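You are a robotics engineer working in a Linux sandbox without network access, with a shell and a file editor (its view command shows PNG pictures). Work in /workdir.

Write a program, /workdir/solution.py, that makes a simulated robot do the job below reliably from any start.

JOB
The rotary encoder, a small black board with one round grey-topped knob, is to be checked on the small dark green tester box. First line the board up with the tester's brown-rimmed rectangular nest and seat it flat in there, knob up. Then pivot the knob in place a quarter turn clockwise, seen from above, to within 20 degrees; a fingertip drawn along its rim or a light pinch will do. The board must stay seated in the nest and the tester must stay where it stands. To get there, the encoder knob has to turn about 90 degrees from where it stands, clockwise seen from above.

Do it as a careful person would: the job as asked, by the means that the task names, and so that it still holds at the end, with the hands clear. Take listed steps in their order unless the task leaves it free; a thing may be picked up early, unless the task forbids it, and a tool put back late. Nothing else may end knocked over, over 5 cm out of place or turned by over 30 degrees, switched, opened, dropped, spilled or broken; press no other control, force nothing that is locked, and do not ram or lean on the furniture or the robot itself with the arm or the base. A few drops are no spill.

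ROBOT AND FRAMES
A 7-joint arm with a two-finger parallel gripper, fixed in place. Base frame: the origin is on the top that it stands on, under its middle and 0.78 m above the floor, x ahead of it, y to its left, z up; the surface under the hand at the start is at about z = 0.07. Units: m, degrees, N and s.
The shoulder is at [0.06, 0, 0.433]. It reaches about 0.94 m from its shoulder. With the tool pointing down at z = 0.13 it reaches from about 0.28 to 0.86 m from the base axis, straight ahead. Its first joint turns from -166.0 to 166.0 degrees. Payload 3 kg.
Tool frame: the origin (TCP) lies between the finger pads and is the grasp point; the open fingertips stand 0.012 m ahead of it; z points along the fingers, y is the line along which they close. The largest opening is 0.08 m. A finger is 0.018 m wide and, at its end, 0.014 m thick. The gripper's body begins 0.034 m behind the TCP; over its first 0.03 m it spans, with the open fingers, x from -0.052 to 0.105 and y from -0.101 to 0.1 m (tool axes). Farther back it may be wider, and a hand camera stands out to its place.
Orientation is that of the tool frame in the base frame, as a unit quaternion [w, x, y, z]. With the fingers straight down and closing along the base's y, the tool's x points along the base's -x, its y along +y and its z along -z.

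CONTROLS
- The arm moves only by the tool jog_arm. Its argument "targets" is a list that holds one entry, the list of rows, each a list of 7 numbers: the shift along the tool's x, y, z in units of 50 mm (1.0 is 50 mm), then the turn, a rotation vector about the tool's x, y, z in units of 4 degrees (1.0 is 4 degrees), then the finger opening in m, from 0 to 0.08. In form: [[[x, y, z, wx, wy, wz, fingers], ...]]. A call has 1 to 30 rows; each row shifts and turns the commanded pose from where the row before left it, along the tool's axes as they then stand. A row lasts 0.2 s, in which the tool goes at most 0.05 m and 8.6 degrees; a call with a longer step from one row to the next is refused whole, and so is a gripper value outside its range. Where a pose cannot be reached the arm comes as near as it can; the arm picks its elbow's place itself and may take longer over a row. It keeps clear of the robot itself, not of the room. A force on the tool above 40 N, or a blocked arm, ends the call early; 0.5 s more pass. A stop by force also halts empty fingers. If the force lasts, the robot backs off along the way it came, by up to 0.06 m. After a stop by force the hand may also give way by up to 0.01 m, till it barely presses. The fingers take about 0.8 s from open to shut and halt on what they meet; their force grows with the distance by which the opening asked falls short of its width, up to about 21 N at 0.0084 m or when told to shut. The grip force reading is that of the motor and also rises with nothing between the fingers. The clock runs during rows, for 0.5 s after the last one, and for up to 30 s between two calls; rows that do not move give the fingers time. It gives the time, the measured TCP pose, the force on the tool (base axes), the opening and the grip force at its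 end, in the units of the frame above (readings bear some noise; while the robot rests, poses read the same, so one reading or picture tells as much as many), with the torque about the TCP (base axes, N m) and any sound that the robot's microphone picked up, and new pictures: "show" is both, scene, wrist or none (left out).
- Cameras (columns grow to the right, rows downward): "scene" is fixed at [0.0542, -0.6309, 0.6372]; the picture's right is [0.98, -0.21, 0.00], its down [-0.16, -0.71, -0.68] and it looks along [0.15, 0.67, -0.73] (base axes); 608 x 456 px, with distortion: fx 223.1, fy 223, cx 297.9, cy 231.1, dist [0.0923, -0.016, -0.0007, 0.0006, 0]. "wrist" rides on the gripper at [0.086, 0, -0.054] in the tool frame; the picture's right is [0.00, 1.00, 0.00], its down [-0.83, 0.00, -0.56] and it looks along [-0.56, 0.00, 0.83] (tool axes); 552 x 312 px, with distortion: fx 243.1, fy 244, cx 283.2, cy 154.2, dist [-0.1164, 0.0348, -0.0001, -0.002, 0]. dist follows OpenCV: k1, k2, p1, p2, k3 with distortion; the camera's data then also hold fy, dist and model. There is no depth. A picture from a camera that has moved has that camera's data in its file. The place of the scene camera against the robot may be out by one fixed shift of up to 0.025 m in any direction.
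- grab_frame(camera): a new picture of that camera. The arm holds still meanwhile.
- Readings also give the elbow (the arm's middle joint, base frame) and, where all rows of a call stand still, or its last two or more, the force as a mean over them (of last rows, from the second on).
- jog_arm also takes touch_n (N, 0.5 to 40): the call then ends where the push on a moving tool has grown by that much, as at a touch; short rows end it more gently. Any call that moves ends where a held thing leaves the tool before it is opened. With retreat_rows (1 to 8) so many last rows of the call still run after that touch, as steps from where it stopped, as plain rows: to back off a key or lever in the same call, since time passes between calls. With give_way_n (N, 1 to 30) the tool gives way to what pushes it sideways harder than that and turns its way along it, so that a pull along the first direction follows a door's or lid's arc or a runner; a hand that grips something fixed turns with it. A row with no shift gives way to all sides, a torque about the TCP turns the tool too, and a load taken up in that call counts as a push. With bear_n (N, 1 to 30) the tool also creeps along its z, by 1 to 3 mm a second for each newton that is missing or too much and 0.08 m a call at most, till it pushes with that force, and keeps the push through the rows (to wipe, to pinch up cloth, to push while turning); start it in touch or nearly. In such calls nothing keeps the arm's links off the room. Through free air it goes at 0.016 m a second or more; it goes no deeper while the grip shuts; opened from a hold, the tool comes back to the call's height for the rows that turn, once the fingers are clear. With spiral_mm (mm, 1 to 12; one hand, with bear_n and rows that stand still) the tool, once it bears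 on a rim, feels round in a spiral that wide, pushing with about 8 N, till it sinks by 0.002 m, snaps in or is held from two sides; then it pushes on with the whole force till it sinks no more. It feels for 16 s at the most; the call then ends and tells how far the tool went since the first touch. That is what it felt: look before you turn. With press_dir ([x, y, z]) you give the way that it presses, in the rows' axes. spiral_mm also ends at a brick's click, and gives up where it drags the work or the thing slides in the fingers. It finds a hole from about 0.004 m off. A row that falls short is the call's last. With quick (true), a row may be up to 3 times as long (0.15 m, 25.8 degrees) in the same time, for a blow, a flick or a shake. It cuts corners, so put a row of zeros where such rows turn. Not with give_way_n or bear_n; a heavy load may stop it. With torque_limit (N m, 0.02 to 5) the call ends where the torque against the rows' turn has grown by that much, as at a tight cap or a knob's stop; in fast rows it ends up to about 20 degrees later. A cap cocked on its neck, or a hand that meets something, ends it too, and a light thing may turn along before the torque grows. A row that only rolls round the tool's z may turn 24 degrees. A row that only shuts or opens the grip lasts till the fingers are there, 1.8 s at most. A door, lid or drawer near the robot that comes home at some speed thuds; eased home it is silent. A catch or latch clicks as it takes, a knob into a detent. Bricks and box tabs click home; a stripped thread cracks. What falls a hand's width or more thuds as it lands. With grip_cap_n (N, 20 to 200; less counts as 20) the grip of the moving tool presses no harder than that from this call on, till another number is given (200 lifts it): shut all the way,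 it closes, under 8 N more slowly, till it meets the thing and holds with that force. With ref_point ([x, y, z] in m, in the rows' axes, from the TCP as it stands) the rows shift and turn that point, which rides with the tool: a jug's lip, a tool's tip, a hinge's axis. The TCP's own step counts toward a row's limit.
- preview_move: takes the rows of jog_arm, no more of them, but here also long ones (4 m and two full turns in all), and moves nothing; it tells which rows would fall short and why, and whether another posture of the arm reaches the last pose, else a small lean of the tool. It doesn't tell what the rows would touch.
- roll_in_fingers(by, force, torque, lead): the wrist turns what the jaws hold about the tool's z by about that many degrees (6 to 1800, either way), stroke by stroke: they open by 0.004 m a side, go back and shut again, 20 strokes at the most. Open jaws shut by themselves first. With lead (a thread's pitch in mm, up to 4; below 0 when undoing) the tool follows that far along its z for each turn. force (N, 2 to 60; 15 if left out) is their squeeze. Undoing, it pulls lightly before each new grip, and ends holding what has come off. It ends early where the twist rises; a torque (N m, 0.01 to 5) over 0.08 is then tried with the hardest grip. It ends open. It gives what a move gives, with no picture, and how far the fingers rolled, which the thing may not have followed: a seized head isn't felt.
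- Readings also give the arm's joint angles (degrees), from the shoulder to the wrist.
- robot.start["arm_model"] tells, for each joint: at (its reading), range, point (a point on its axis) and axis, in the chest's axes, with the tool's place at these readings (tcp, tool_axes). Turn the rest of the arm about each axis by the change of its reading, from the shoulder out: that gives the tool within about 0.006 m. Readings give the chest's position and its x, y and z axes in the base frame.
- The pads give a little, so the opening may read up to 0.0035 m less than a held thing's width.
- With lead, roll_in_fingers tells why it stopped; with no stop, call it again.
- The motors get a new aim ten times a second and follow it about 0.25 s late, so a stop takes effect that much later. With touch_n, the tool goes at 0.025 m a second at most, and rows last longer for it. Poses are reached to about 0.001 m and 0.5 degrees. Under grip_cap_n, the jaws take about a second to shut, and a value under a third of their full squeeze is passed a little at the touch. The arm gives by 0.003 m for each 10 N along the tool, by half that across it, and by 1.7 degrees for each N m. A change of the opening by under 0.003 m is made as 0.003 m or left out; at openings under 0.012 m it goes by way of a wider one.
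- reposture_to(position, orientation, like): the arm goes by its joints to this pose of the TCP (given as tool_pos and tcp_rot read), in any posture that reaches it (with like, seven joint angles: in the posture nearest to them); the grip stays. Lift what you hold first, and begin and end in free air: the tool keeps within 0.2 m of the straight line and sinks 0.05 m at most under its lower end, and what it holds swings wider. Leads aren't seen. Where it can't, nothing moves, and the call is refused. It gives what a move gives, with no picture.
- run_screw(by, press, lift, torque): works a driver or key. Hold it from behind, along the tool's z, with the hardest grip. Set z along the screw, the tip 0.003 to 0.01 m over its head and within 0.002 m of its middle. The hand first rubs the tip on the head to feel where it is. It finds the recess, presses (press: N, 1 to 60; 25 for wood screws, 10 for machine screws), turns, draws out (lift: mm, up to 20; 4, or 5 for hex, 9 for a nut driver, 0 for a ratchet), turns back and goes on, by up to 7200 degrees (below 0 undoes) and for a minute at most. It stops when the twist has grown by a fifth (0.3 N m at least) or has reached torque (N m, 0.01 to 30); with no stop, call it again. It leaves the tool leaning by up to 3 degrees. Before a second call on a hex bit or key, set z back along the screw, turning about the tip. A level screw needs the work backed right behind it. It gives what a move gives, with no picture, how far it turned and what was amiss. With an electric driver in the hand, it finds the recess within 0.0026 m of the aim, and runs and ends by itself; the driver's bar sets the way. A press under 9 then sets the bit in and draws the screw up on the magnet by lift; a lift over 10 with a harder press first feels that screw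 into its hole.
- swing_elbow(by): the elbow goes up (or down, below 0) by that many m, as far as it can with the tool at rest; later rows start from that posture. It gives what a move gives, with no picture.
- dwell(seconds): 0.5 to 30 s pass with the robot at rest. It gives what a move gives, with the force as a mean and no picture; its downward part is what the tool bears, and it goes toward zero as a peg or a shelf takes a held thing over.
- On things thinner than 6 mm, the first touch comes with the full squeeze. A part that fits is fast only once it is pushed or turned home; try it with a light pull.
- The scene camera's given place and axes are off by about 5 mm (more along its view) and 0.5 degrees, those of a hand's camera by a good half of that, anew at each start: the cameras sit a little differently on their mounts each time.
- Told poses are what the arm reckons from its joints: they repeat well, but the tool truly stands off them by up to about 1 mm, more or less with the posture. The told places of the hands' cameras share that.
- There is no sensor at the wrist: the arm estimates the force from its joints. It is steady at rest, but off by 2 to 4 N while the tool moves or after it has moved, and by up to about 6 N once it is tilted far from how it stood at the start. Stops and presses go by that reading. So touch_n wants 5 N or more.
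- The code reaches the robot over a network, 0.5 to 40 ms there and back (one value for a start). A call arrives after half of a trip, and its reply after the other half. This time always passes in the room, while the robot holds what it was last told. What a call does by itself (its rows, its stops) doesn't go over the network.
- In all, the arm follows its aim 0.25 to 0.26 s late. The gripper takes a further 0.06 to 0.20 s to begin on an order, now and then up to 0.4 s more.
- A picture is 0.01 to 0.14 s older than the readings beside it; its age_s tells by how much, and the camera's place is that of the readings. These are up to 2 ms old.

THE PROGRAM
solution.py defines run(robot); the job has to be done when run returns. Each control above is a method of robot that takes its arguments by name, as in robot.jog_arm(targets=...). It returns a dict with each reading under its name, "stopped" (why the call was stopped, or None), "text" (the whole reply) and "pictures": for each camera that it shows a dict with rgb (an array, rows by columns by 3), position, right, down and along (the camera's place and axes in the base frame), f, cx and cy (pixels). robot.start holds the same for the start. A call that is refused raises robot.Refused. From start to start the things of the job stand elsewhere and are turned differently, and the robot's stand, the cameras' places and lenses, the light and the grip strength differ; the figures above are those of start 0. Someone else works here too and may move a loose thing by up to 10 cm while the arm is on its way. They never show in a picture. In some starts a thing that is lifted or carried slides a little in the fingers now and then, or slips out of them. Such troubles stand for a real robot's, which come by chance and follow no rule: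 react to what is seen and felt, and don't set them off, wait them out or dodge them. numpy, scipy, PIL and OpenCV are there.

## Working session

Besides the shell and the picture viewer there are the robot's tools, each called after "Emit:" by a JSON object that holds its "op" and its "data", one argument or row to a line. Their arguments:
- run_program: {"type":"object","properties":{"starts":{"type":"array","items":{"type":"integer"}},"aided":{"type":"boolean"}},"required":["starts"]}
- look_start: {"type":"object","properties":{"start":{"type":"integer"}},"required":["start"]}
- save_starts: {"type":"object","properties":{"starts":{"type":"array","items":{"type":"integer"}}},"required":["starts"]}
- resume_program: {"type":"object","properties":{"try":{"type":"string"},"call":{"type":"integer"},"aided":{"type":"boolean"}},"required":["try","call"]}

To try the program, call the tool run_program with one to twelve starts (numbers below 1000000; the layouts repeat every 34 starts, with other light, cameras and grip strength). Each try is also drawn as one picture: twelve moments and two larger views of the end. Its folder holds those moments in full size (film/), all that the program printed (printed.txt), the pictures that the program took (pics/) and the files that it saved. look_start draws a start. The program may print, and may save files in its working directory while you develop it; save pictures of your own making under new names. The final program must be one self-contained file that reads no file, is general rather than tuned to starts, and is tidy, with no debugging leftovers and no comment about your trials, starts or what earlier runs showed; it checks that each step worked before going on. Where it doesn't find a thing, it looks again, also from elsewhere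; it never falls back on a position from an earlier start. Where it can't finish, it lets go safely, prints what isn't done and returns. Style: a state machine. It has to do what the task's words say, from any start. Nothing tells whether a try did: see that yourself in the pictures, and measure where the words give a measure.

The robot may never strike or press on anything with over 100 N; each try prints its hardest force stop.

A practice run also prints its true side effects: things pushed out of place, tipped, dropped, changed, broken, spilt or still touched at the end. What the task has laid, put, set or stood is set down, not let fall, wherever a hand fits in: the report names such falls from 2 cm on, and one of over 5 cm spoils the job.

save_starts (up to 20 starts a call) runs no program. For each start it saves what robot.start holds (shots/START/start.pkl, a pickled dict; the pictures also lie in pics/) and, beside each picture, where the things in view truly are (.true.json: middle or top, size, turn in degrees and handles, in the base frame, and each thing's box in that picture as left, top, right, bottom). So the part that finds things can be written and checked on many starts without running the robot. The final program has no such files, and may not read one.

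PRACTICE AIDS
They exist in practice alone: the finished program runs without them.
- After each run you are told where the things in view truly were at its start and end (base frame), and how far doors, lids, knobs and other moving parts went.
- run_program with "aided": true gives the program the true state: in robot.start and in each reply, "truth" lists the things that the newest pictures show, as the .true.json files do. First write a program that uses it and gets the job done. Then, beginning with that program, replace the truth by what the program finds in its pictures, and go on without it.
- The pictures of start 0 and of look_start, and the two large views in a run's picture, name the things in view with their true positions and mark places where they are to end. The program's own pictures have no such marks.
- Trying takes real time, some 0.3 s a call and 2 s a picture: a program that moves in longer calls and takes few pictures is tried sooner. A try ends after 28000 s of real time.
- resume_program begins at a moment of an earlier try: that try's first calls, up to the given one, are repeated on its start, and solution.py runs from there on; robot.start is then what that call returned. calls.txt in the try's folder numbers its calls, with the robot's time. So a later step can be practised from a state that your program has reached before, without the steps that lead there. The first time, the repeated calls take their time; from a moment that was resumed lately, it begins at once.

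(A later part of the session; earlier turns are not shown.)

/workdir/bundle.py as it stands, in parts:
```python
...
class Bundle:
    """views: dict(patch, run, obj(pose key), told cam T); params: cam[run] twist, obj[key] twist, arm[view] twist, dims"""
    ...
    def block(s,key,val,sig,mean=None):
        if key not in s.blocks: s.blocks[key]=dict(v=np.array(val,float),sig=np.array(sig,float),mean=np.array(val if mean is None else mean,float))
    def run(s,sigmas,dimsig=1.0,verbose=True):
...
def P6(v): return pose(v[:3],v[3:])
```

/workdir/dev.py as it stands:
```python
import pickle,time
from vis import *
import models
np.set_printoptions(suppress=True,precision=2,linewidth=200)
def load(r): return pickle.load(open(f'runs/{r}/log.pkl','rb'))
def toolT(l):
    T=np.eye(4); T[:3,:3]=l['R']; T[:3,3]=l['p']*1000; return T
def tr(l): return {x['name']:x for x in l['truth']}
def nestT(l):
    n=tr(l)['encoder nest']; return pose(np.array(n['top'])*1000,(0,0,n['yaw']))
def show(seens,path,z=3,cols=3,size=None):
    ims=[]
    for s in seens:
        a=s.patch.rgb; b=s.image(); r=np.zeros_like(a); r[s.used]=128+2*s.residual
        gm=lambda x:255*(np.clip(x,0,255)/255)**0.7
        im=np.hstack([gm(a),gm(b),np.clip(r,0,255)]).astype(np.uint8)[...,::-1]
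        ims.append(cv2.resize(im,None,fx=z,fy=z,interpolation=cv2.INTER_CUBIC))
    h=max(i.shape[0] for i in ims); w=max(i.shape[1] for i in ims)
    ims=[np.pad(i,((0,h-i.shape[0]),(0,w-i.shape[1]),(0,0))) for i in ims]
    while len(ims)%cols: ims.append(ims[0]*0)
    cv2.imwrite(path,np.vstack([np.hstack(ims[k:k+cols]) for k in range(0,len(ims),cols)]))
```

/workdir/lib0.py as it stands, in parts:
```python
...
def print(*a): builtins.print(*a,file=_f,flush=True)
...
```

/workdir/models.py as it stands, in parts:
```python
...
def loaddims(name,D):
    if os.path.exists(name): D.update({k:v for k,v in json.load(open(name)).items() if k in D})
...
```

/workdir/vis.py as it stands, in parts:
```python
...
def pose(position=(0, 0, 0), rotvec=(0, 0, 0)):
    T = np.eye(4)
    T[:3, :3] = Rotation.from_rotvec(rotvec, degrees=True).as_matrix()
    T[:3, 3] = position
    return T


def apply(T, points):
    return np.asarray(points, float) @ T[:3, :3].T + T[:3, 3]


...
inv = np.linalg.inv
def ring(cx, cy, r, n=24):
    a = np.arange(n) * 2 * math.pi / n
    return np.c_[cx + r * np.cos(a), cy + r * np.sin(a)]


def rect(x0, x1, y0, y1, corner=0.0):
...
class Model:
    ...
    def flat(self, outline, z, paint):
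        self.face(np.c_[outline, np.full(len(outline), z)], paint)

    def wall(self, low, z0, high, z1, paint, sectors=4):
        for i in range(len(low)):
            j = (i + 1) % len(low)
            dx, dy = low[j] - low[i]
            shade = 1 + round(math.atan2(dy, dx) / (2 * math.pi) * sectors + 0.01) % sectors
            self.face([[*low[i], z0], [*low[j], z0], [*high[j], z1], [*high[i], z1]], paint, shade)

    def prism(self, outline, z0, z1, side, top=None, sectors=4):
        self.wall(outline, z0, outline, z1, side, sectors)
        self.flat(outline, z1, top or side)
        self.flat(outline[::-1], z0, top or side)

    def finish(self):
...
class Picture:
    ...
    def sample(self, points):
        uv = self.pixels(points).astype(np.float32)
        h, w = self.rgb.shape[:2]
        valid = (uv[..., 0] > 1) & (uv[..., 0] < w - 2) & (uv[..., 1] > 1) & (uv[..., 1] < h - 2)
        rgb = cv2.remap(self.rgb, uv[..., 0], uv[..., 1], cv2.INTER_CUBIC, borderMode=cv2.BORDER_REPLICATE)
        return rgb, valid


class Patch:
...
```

View /workdir/view/z.png

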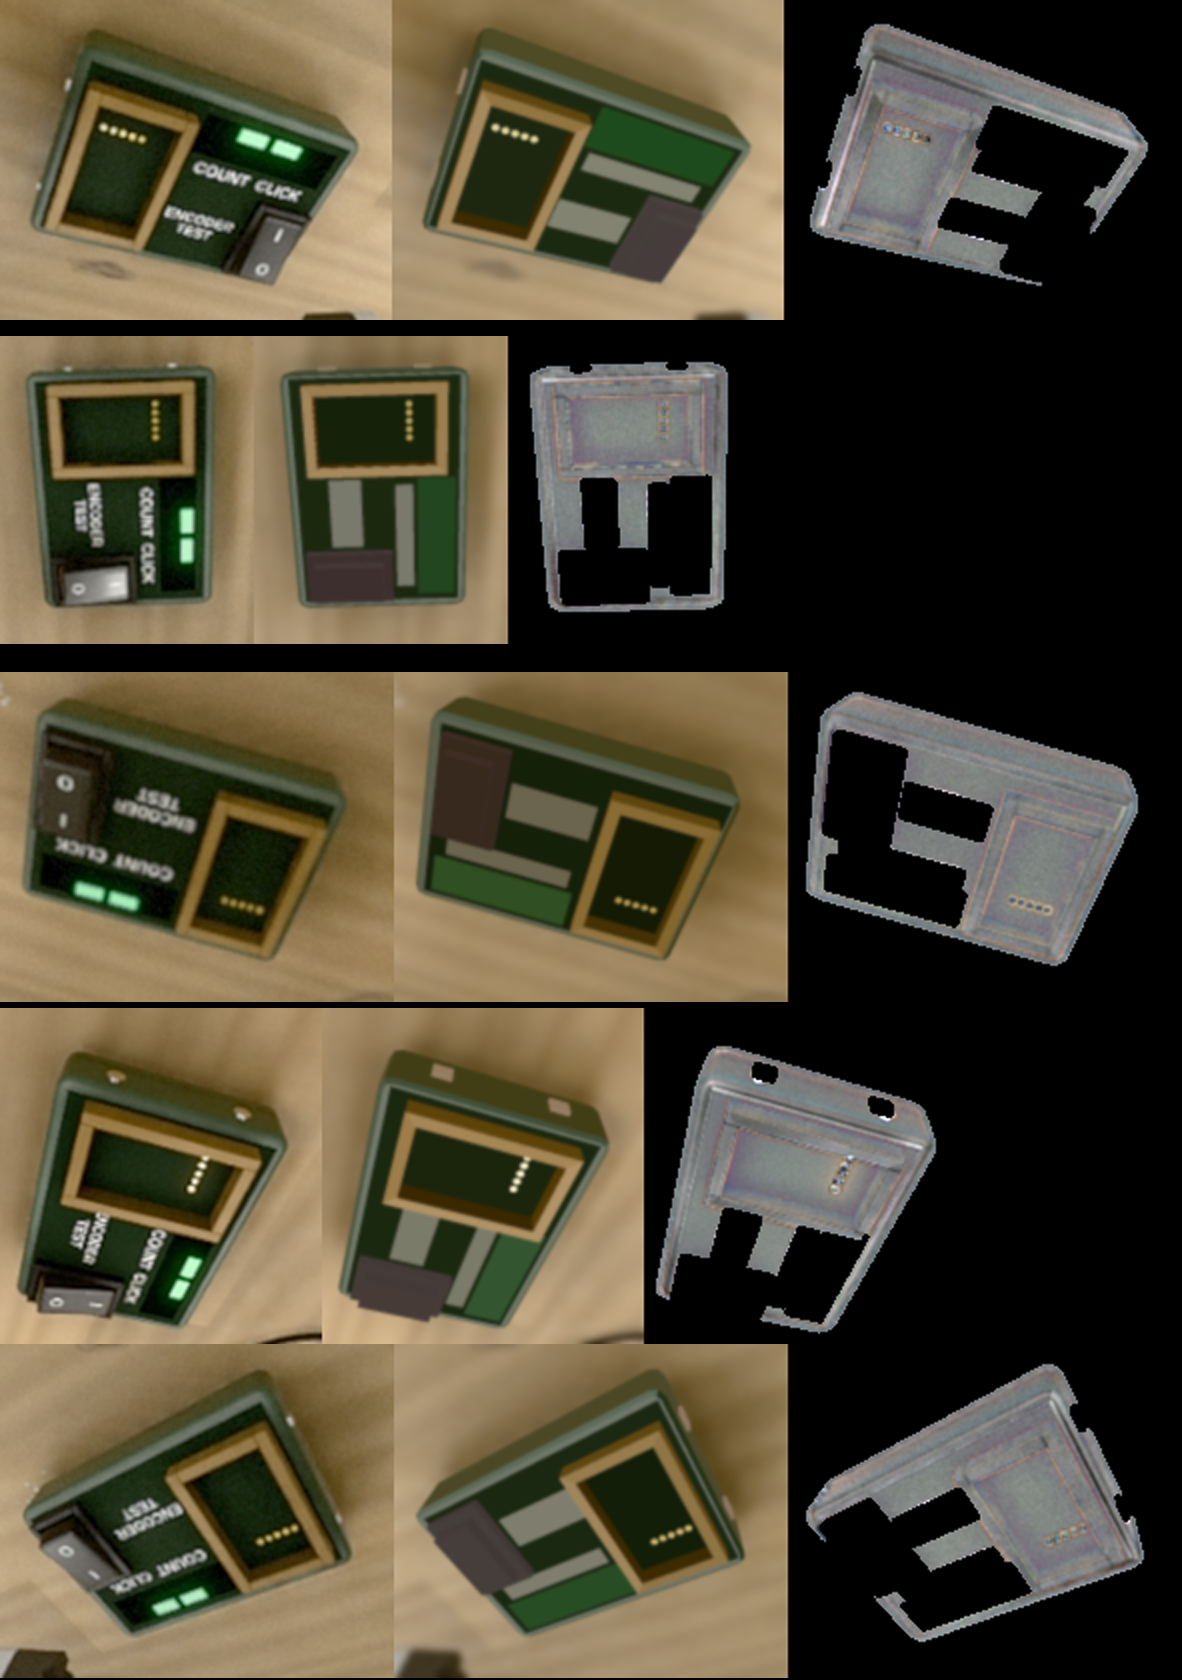

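```bash
cd /workdir; cat > t3.py <<'E'
from bundle import *
import glob
d=[]
for f in glob.glob('shots/*/pics/000_scene.true.json'):
    t={x['name']:x for x in json.load(open(f))['things']}
    e,k=t['rotary encoder'],t['encoder knob']; d.append(pose((0,0,0),(0,0,-e['yaw']))[:3,:3]@(np.array(e['centre'])-k['centre'])*1000)
print(np.mean(d,0),np.std(d,0)/34**.5)
tb=pickle.load(open('tb.pkl','rb'))
ims=[]
def rectify(pic,T,z,ppm=14):
    xs=np.arange(-18,18,1/ppm); ys=np.arange(24,-18,-1/ppm); X,Y=np.meshgrid(xs,ys)
    im,_=pic.sample(apply(T,np.stack([X,Y,X*0+z],-1))); im=(255*(np.clip(im,0,255)/255)**0.65).astype(np.uint8)[...,::-1].copy()
    for g in range(-20,25,5):
        for h in range(-20,25,5): cv2.circle(im,(int((g+18)*ppm),int((24-h)*ppm)),3 if g==0 or h==0 else 1,(0,0,255),-1)
    return im
r='006_start9'
for l in load(r):
    if l['tag']!='E': continue
    pic=Picture(l['pic']); pic.T=pic.T@P6(tb['cam',r]); t=tr(l)
    T=pose([*(np.array(t['encoder knob']['centre'][:2])*1000),70],(0,0,t['rotary encoder']['yaw']))
    ims.append(rectify(pic,T,3.5))
ims.append(ims[0]*0)
cv2.imwrite('view/z.png',np.vstack([np.hstack(ims[:4]),np.hstack(ims[4:8])]))
E
python3 t3.py
```

```text
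[  0.13   3.05 -16.  ] [0.08 0.05 0.  ]
```

View /workdir/view/z.png

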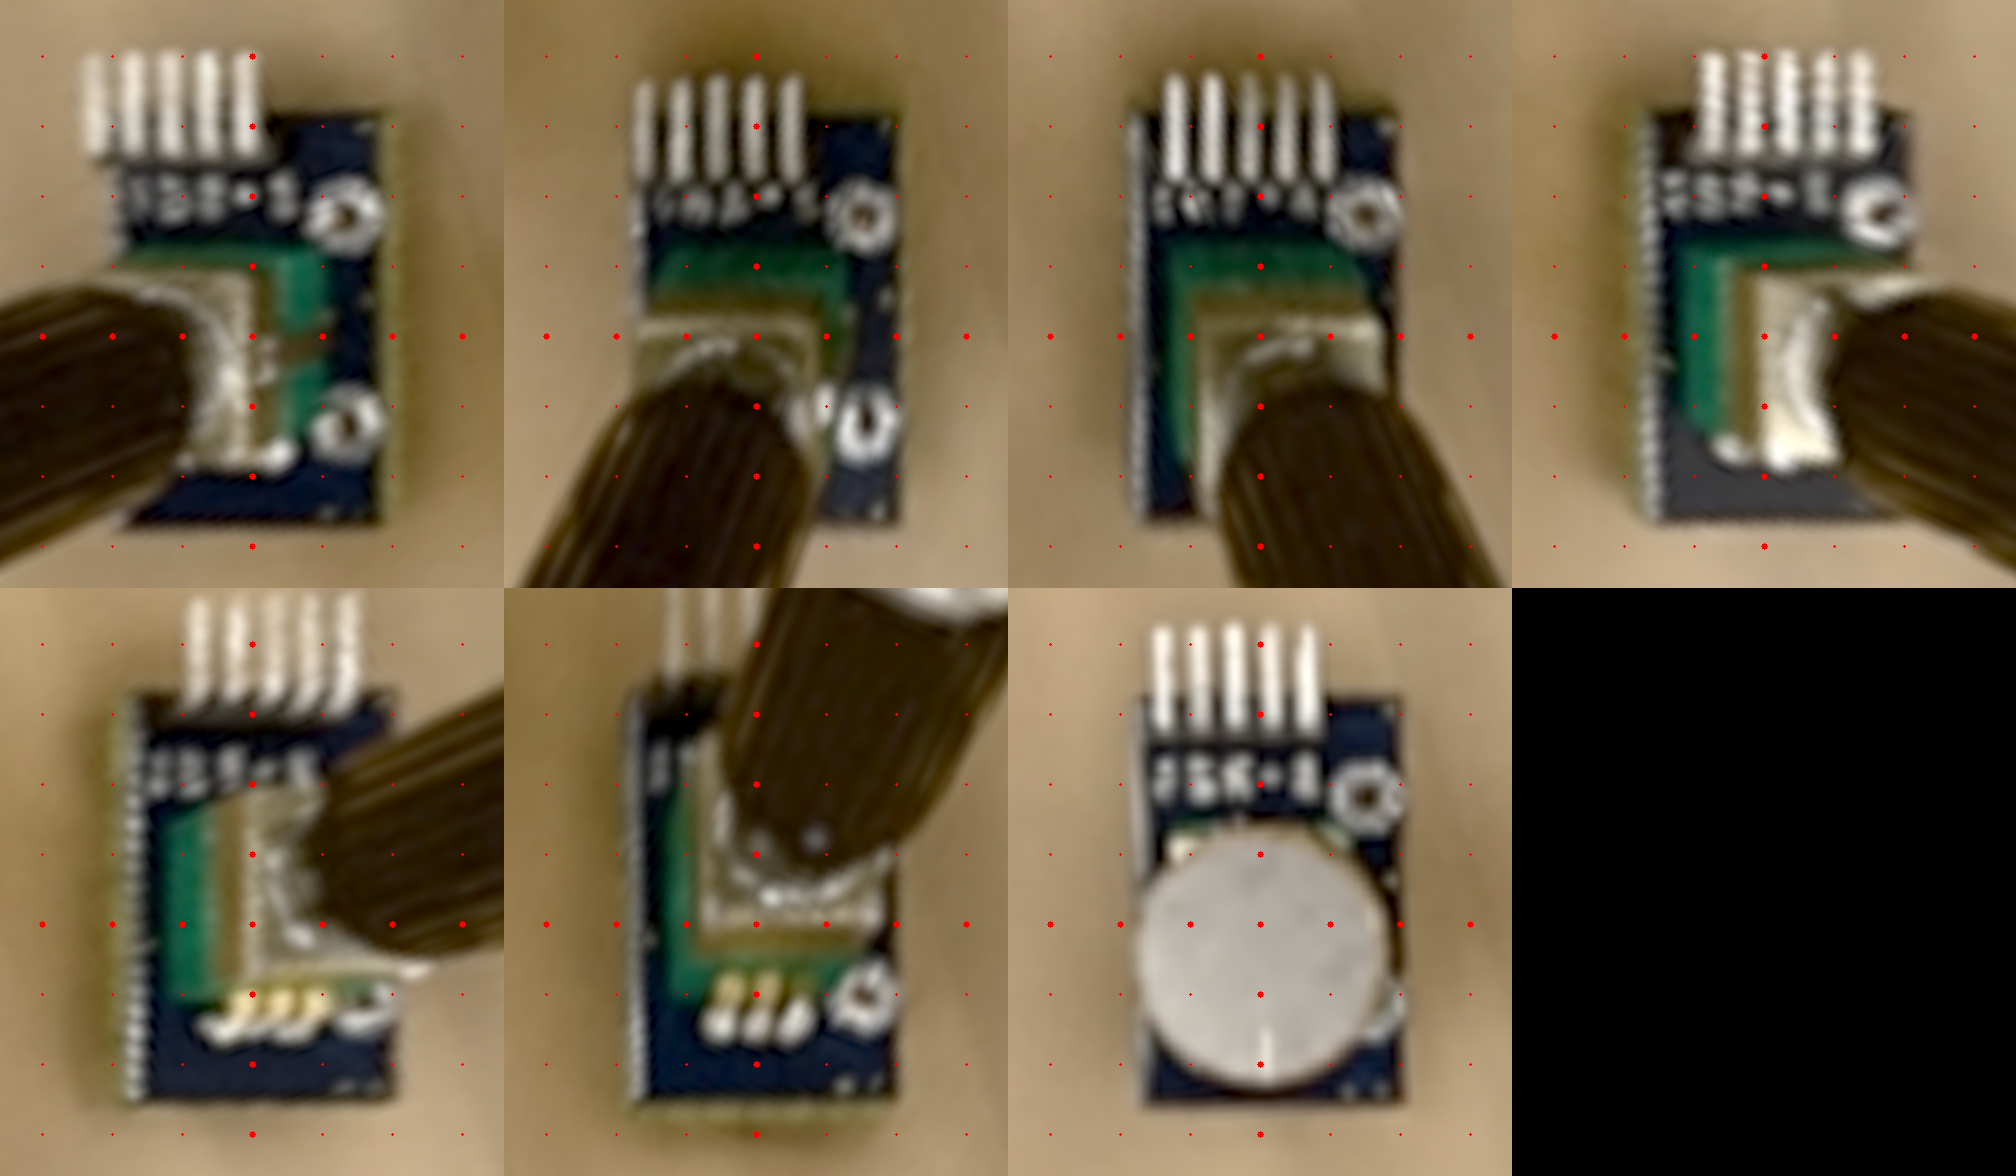

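```bash
cd /workdir; cat >> models.py <<'E'
ED=dict(bx0=-9.3,bx1=9.5,by0=-13.5,by1=15.8,bz0=1.9,bz1=3.5,line=1.0,gx=6.0,gy=6.0,gz=6.5,mx=5.9,my=5.9,mz=9.5,kr0=7.3,kr1=7.0,kz0=15.0,kz1=30.0,tr=6.5,tz=31.0,
        px=-2.2,py0=13.0,py1=20.0,pz=5.6,pw=0.4,hy0=12.0,hy1=14.6,hz=5.0,rx=7.0,ry0=-6.0,ry1=8.5,rr=2.5,rh=1.0,ly=-7.3,lz=4.5,lp=2.5,br=3.5)
EP={'pcb':(10,14,28),'edge':(105,90,45),'line':(110,115,120),'base':(15,75,48),'can':(80,60,25),'lid':(120,110,85),'bush':(90,80,60),'knob':(25,14,6),'rim':(130,120,100),'cap':(120,115,105),
    'pin':(190,180,165),'header':(10,9,8),'ring':(150,148,140),'hole':(40,28,15),'print':(55,58,65),'leg':(185,165,120),'under':(20,22,35)}
def encoder(d=None):
    g=type('D',(),d or ED); m=Model(EP)
    pcb=rect(g.bx0,g.bx1,g.by0,g.by1)
    m.wall(pcb,g.bz0,pcb,g.bz1,'edge'); m.flat(pcb,g.bz1,'pcb'); m.flat(pcb[::-1],g.bz0,'under')
    z=g.bz1+0.05
    m.flat(rect(g.bx0,g.bx0+g.line,g.by0,g.by1),z,'line')
    m.flat(rect(-7.8,3.8,8.3,11.3),z,'print')
    for y in (g.ry0,g.ry1): m.flat(ring(g.rx,y,g.rr,12),z,'ring'); m.flat(ring(g.rx,y,g.rh,8),z+0.05,'hole')
    m.prism(rect(-g.gx,g.gx,-g.gy,g.gy),g.bz1,g.gz,'base')
    m.prism(rect(-g.mx,g.mx,-g.my,g.my),g.gz,g.mz,'can','lid')
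    m.wall(ring(0,0,g.br,12),g.mz,ring(0,0,g.br,12),g.kz0,'bush',1)
    low,high,top=ring(0,0,g.kr0),ring(0,0,g.kr1),ring(0,0,g.tr)
    m.wall(low,g.kz0,high,g.kz1,'knob',1); m.flat(low[::-1],g.kz0,'knob'); m.wall(high,g.kz1,top,g.tz,'rim',6); m.flat(top,g.tz,'cap')
    m.prism(rect(g.px-6.35,g.px+6.35,g.hy0,g.hy1),g.bz1,g.hz,'header',sectors=1)
    for i in range(-2,3):
        x=g.px+2.54*i; m.prism(rect(x-g.pw,x+g.pw,g.py0,g.py1),g.pz-g.pw,g.pz+g.pw,'pin',sectors=1)
    for i in (-1,0,1): m.prism(rect(i*g.lp-0.8,i*g.lp+0.8,g.ly-0.8,-g.gy),g.bz1,g.lz+1,'leg',sectors=1)
    return m.finish()
loaddims('ed.json',ED)
FD=dict(xn=8.8,xf=-8.8,zt=9.5,zb=-8.5,yi=0.3,yt=8.3,yb=9.0,ys=8.0,yf=8.0,ot=13.5,ob=14.5,sy=22.0,sz=-24.0,yv=-0.5)
FP={'pad':(40,30,15),'padback':(50,45,42),'~grip':(30,22,10),'finger':(140,135,120),'slope':(130,130,125),'~shank':(140,135,120)}
def fingers(d=None,w=80.0):
    g=type('D',(),d or FD); m=Model(FP)
    for s in (1,-1):
        def face(paint,*pts): m.face([(x,s*(w/2+y),z) for x,y,z in pts[::s]],paint,s)
        face('pad',(g.xn,g.yi,g.zb),(g.xn,g.yb,g.zb),(g.xn,g.yt,g.zt),(g.xn,g.yi,g.zt))
        face('padback',(g.xf,g.yi,g.zb),(g.xf,g.yf,g.zb),(g.xn,g.ys,g.zb),(g.xn,g.yi,g.zb))
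        face('finger',(g.xn,g.yb,g.zb),(g.xn,g.ob,g.zb),(g.xn,g.ot,g.zt),(g.xn,g.yt,g.zt))
        face('finger',(g.xn,g.ys,g.zb),(g.xn,g.sy,g.sz),(g.xn,g.sy+g.ob-g.ys,g.sz),(g.xn,g.ob,g.zb))
        face('slope',(g.xf,g.yf,g.zb),(g.xf,g.sy,g.sz),(g.xn,g.sy,g.sz),(g.xn,g.ys,g.zb))
        face('~grip',(g.xf,g.yv,g.zb),(g.xn,g.yv,g.zb),(g.xn,g.yv,g.zt+1),(g.xf,g.yv,g.zt+1))
        face('~grip',(g.xn+.1,g.yv,g.zb),(g.xn+.1,1.5,g.zb),(g.xn+.1,1.5,g.zt),(g.xn+.1,g.yv,g.zt))
        face('~grip',(g.xf,g.yv,g.zb-.1),(g.xf,1.5,g.zb-.1),(g.xn,1.5,g.zb-.1),(g.xn,g.yv,g.zb-.1))
        face('~shank',(g.xn+.1,g.sy-6,g.sz+3),(g.xn+.1,g.sy-6,g.sz-15),(g.xn+.1,g.sy+12,g.sz-15),(g.xn+.1,g.sy+8,g.sz+3))
        face('~shank',(g.xf,g.sy-3,g.sz+3),(g.xf,g.sy,g.sz-15),(g.xn,g.sy,g.sz-15),(g.xn,g.sy-3,g.sz+3))
    return m.finish()
loaddims('fd.json',FD)
E
cat > t4.py <<'E'
from bundle import *
tb=pickle.load(open('tb.pkl','rb'))
B=Bundle(models.encoder,models.ED,[k for k in models.ED]); M=models.encoder()
for r in ('006_start1','006_start5','006_start9','003_start0'):
  L=load(r)
  for i,l in enumerate(L):
    if l['tag'] not in('E','e_lo','e_0','e_90','e_180','e_45'): continue
    t=tr(l)
    if r=='006_start1' and t['encoder knob']['centre'][0]<0.266: continue
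    pic=Picture(l['pic']); tool=toolT(l)
    T=pose([*(np.array(t['encoder knob']['centre'][:2])*1000),70],(0,0,t['rotary encoder']['yaw']))
    B.block(('cam',r),tb['cam',r],[.2,.2,.2,.1,.1,.1]); B.block(('obj',r),[0]*6,[1,1,.3,.02,.02,.5]); B.block(('arm',r,i),[0]*6,[.3,.3,.3,.05,.05,.05])
    def fn(val,r=r,i=i,T=T,tool=tool,told=pic.T):
        cam=tool@P6(val['arm',r,i])@inv(tool)@told@P6(val['cam',r])
        return told@inv(cam)@T@P6(val['obj',r])
    keys=[('cam',r),('obj',r),('arm',r,i)]
    B.views.append(dict(patch=Patch(pic,apply(fn({k:B.blocks[k]['v'] for k in keys}),M.points),12),keys=keys,fn=fn))
free=B.free; B.free=[]; B.run([2,2,1.5,1.5]); B.free=free
B.run([1.5,1.2,1.0,0.9,0.8,0.8,0.7,0.7,0.7,0.7,0.7,0.7])
print(B.dims); json.dump(B.dims,open('ed.json','w'))
for k,b in B.blocks.items():
    if k[0]!='arm': print(k,b['v'])
print(np.std([b['v'] for k,b in B.blocks.items() if k[0]=='arm'],0))
show(B.seens[0:24:3],'view/z.png',4,2)
E
time python3 t4.py
```

```text
2 0.6606 0.77 
2 0.5816 0.82 
1.5 0.5134 0.39 
1.5 0.4915 0.2 
1.5 0.4863 0.5 1.09
1.2 0.4249 0.21 0.88
1.0 0.3655 0.08 0.7
0.9 0.3516 0.06 0.66
0.8 0.3422 0.05 0.55
0.8 0.3377 0.04 0.42
0.7 0.3555 0.05 0.25
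0.7 0.3519 0.04 0.2
0.7 0.3497 0.03 0.15
0.7 0.349 0.02 0.11
0.7 0.3487 0.02 0.12
0.7 0.3484 0.02 0.08
{'bx0': -9.681, 'bx1': 9.569, 'by0': -13.703, 'by1': 15.743, 'bz0': -2.367, 'bz1': 3.339, 'line': 1.032, 'gx': 6.32, 'gy': 5.993, 'gz': 6.422, 'mx': 6.002, 'my': 5.856, 'mz': 8.886, 'kr0': 6.881, 'kr1': 7.266, 'kz0': 14.416, 'kz1': 29.253, 'tr': 6.724, 'tz': 30.305, 'px': -2.036, 'py0': 13.511, 'py1': 20.193, 'pz': 6.302, 'pw': 0.408, 'hy0': 12.439, 'hy1': 15.165, 'hz': 5.72, 'rx': 7.236, 'ry0': -6.488, 'ry1': 8.371, 'rr': 2.43, 'rh': 0.861, 'ly': -8.008, 'lz': 3.928, 'lp': 2.462, 'br': 3.932}
('cam', '006_start1') [ 1.01  1.17 -0.44 -0.62  0.18 -0.28]
('obj', '006_start1') [ 0.43 -1.44  0.03  0.    0.    0.5 ]
('cam', '006_start5') [ 2.49 -0.34 -3.12 -0.38  0.05 -0.18]
('obj', '006_start5') [-2.39 -0.68 -0.09 -0.    0.    0.11]
('cam', '006_start9') [ 3.   -3.13  7.13 -0.1   0.12  0.03]
('obj', '006_start9') [0.37 0.61 0.34 0.   0.01 0.46]
('cam', '003_start0') [-0.84  1.37 -2.43  0.12  0.08 -0.14]
('obj', '003_start0') [-0.36  0.92  0.24  0.    0.   -0.04]
[0.14 0.17 0.16 0.01 0.01 0.01]
real	1m21.594s
user	2m2.840s
sys	0m0.279s
```

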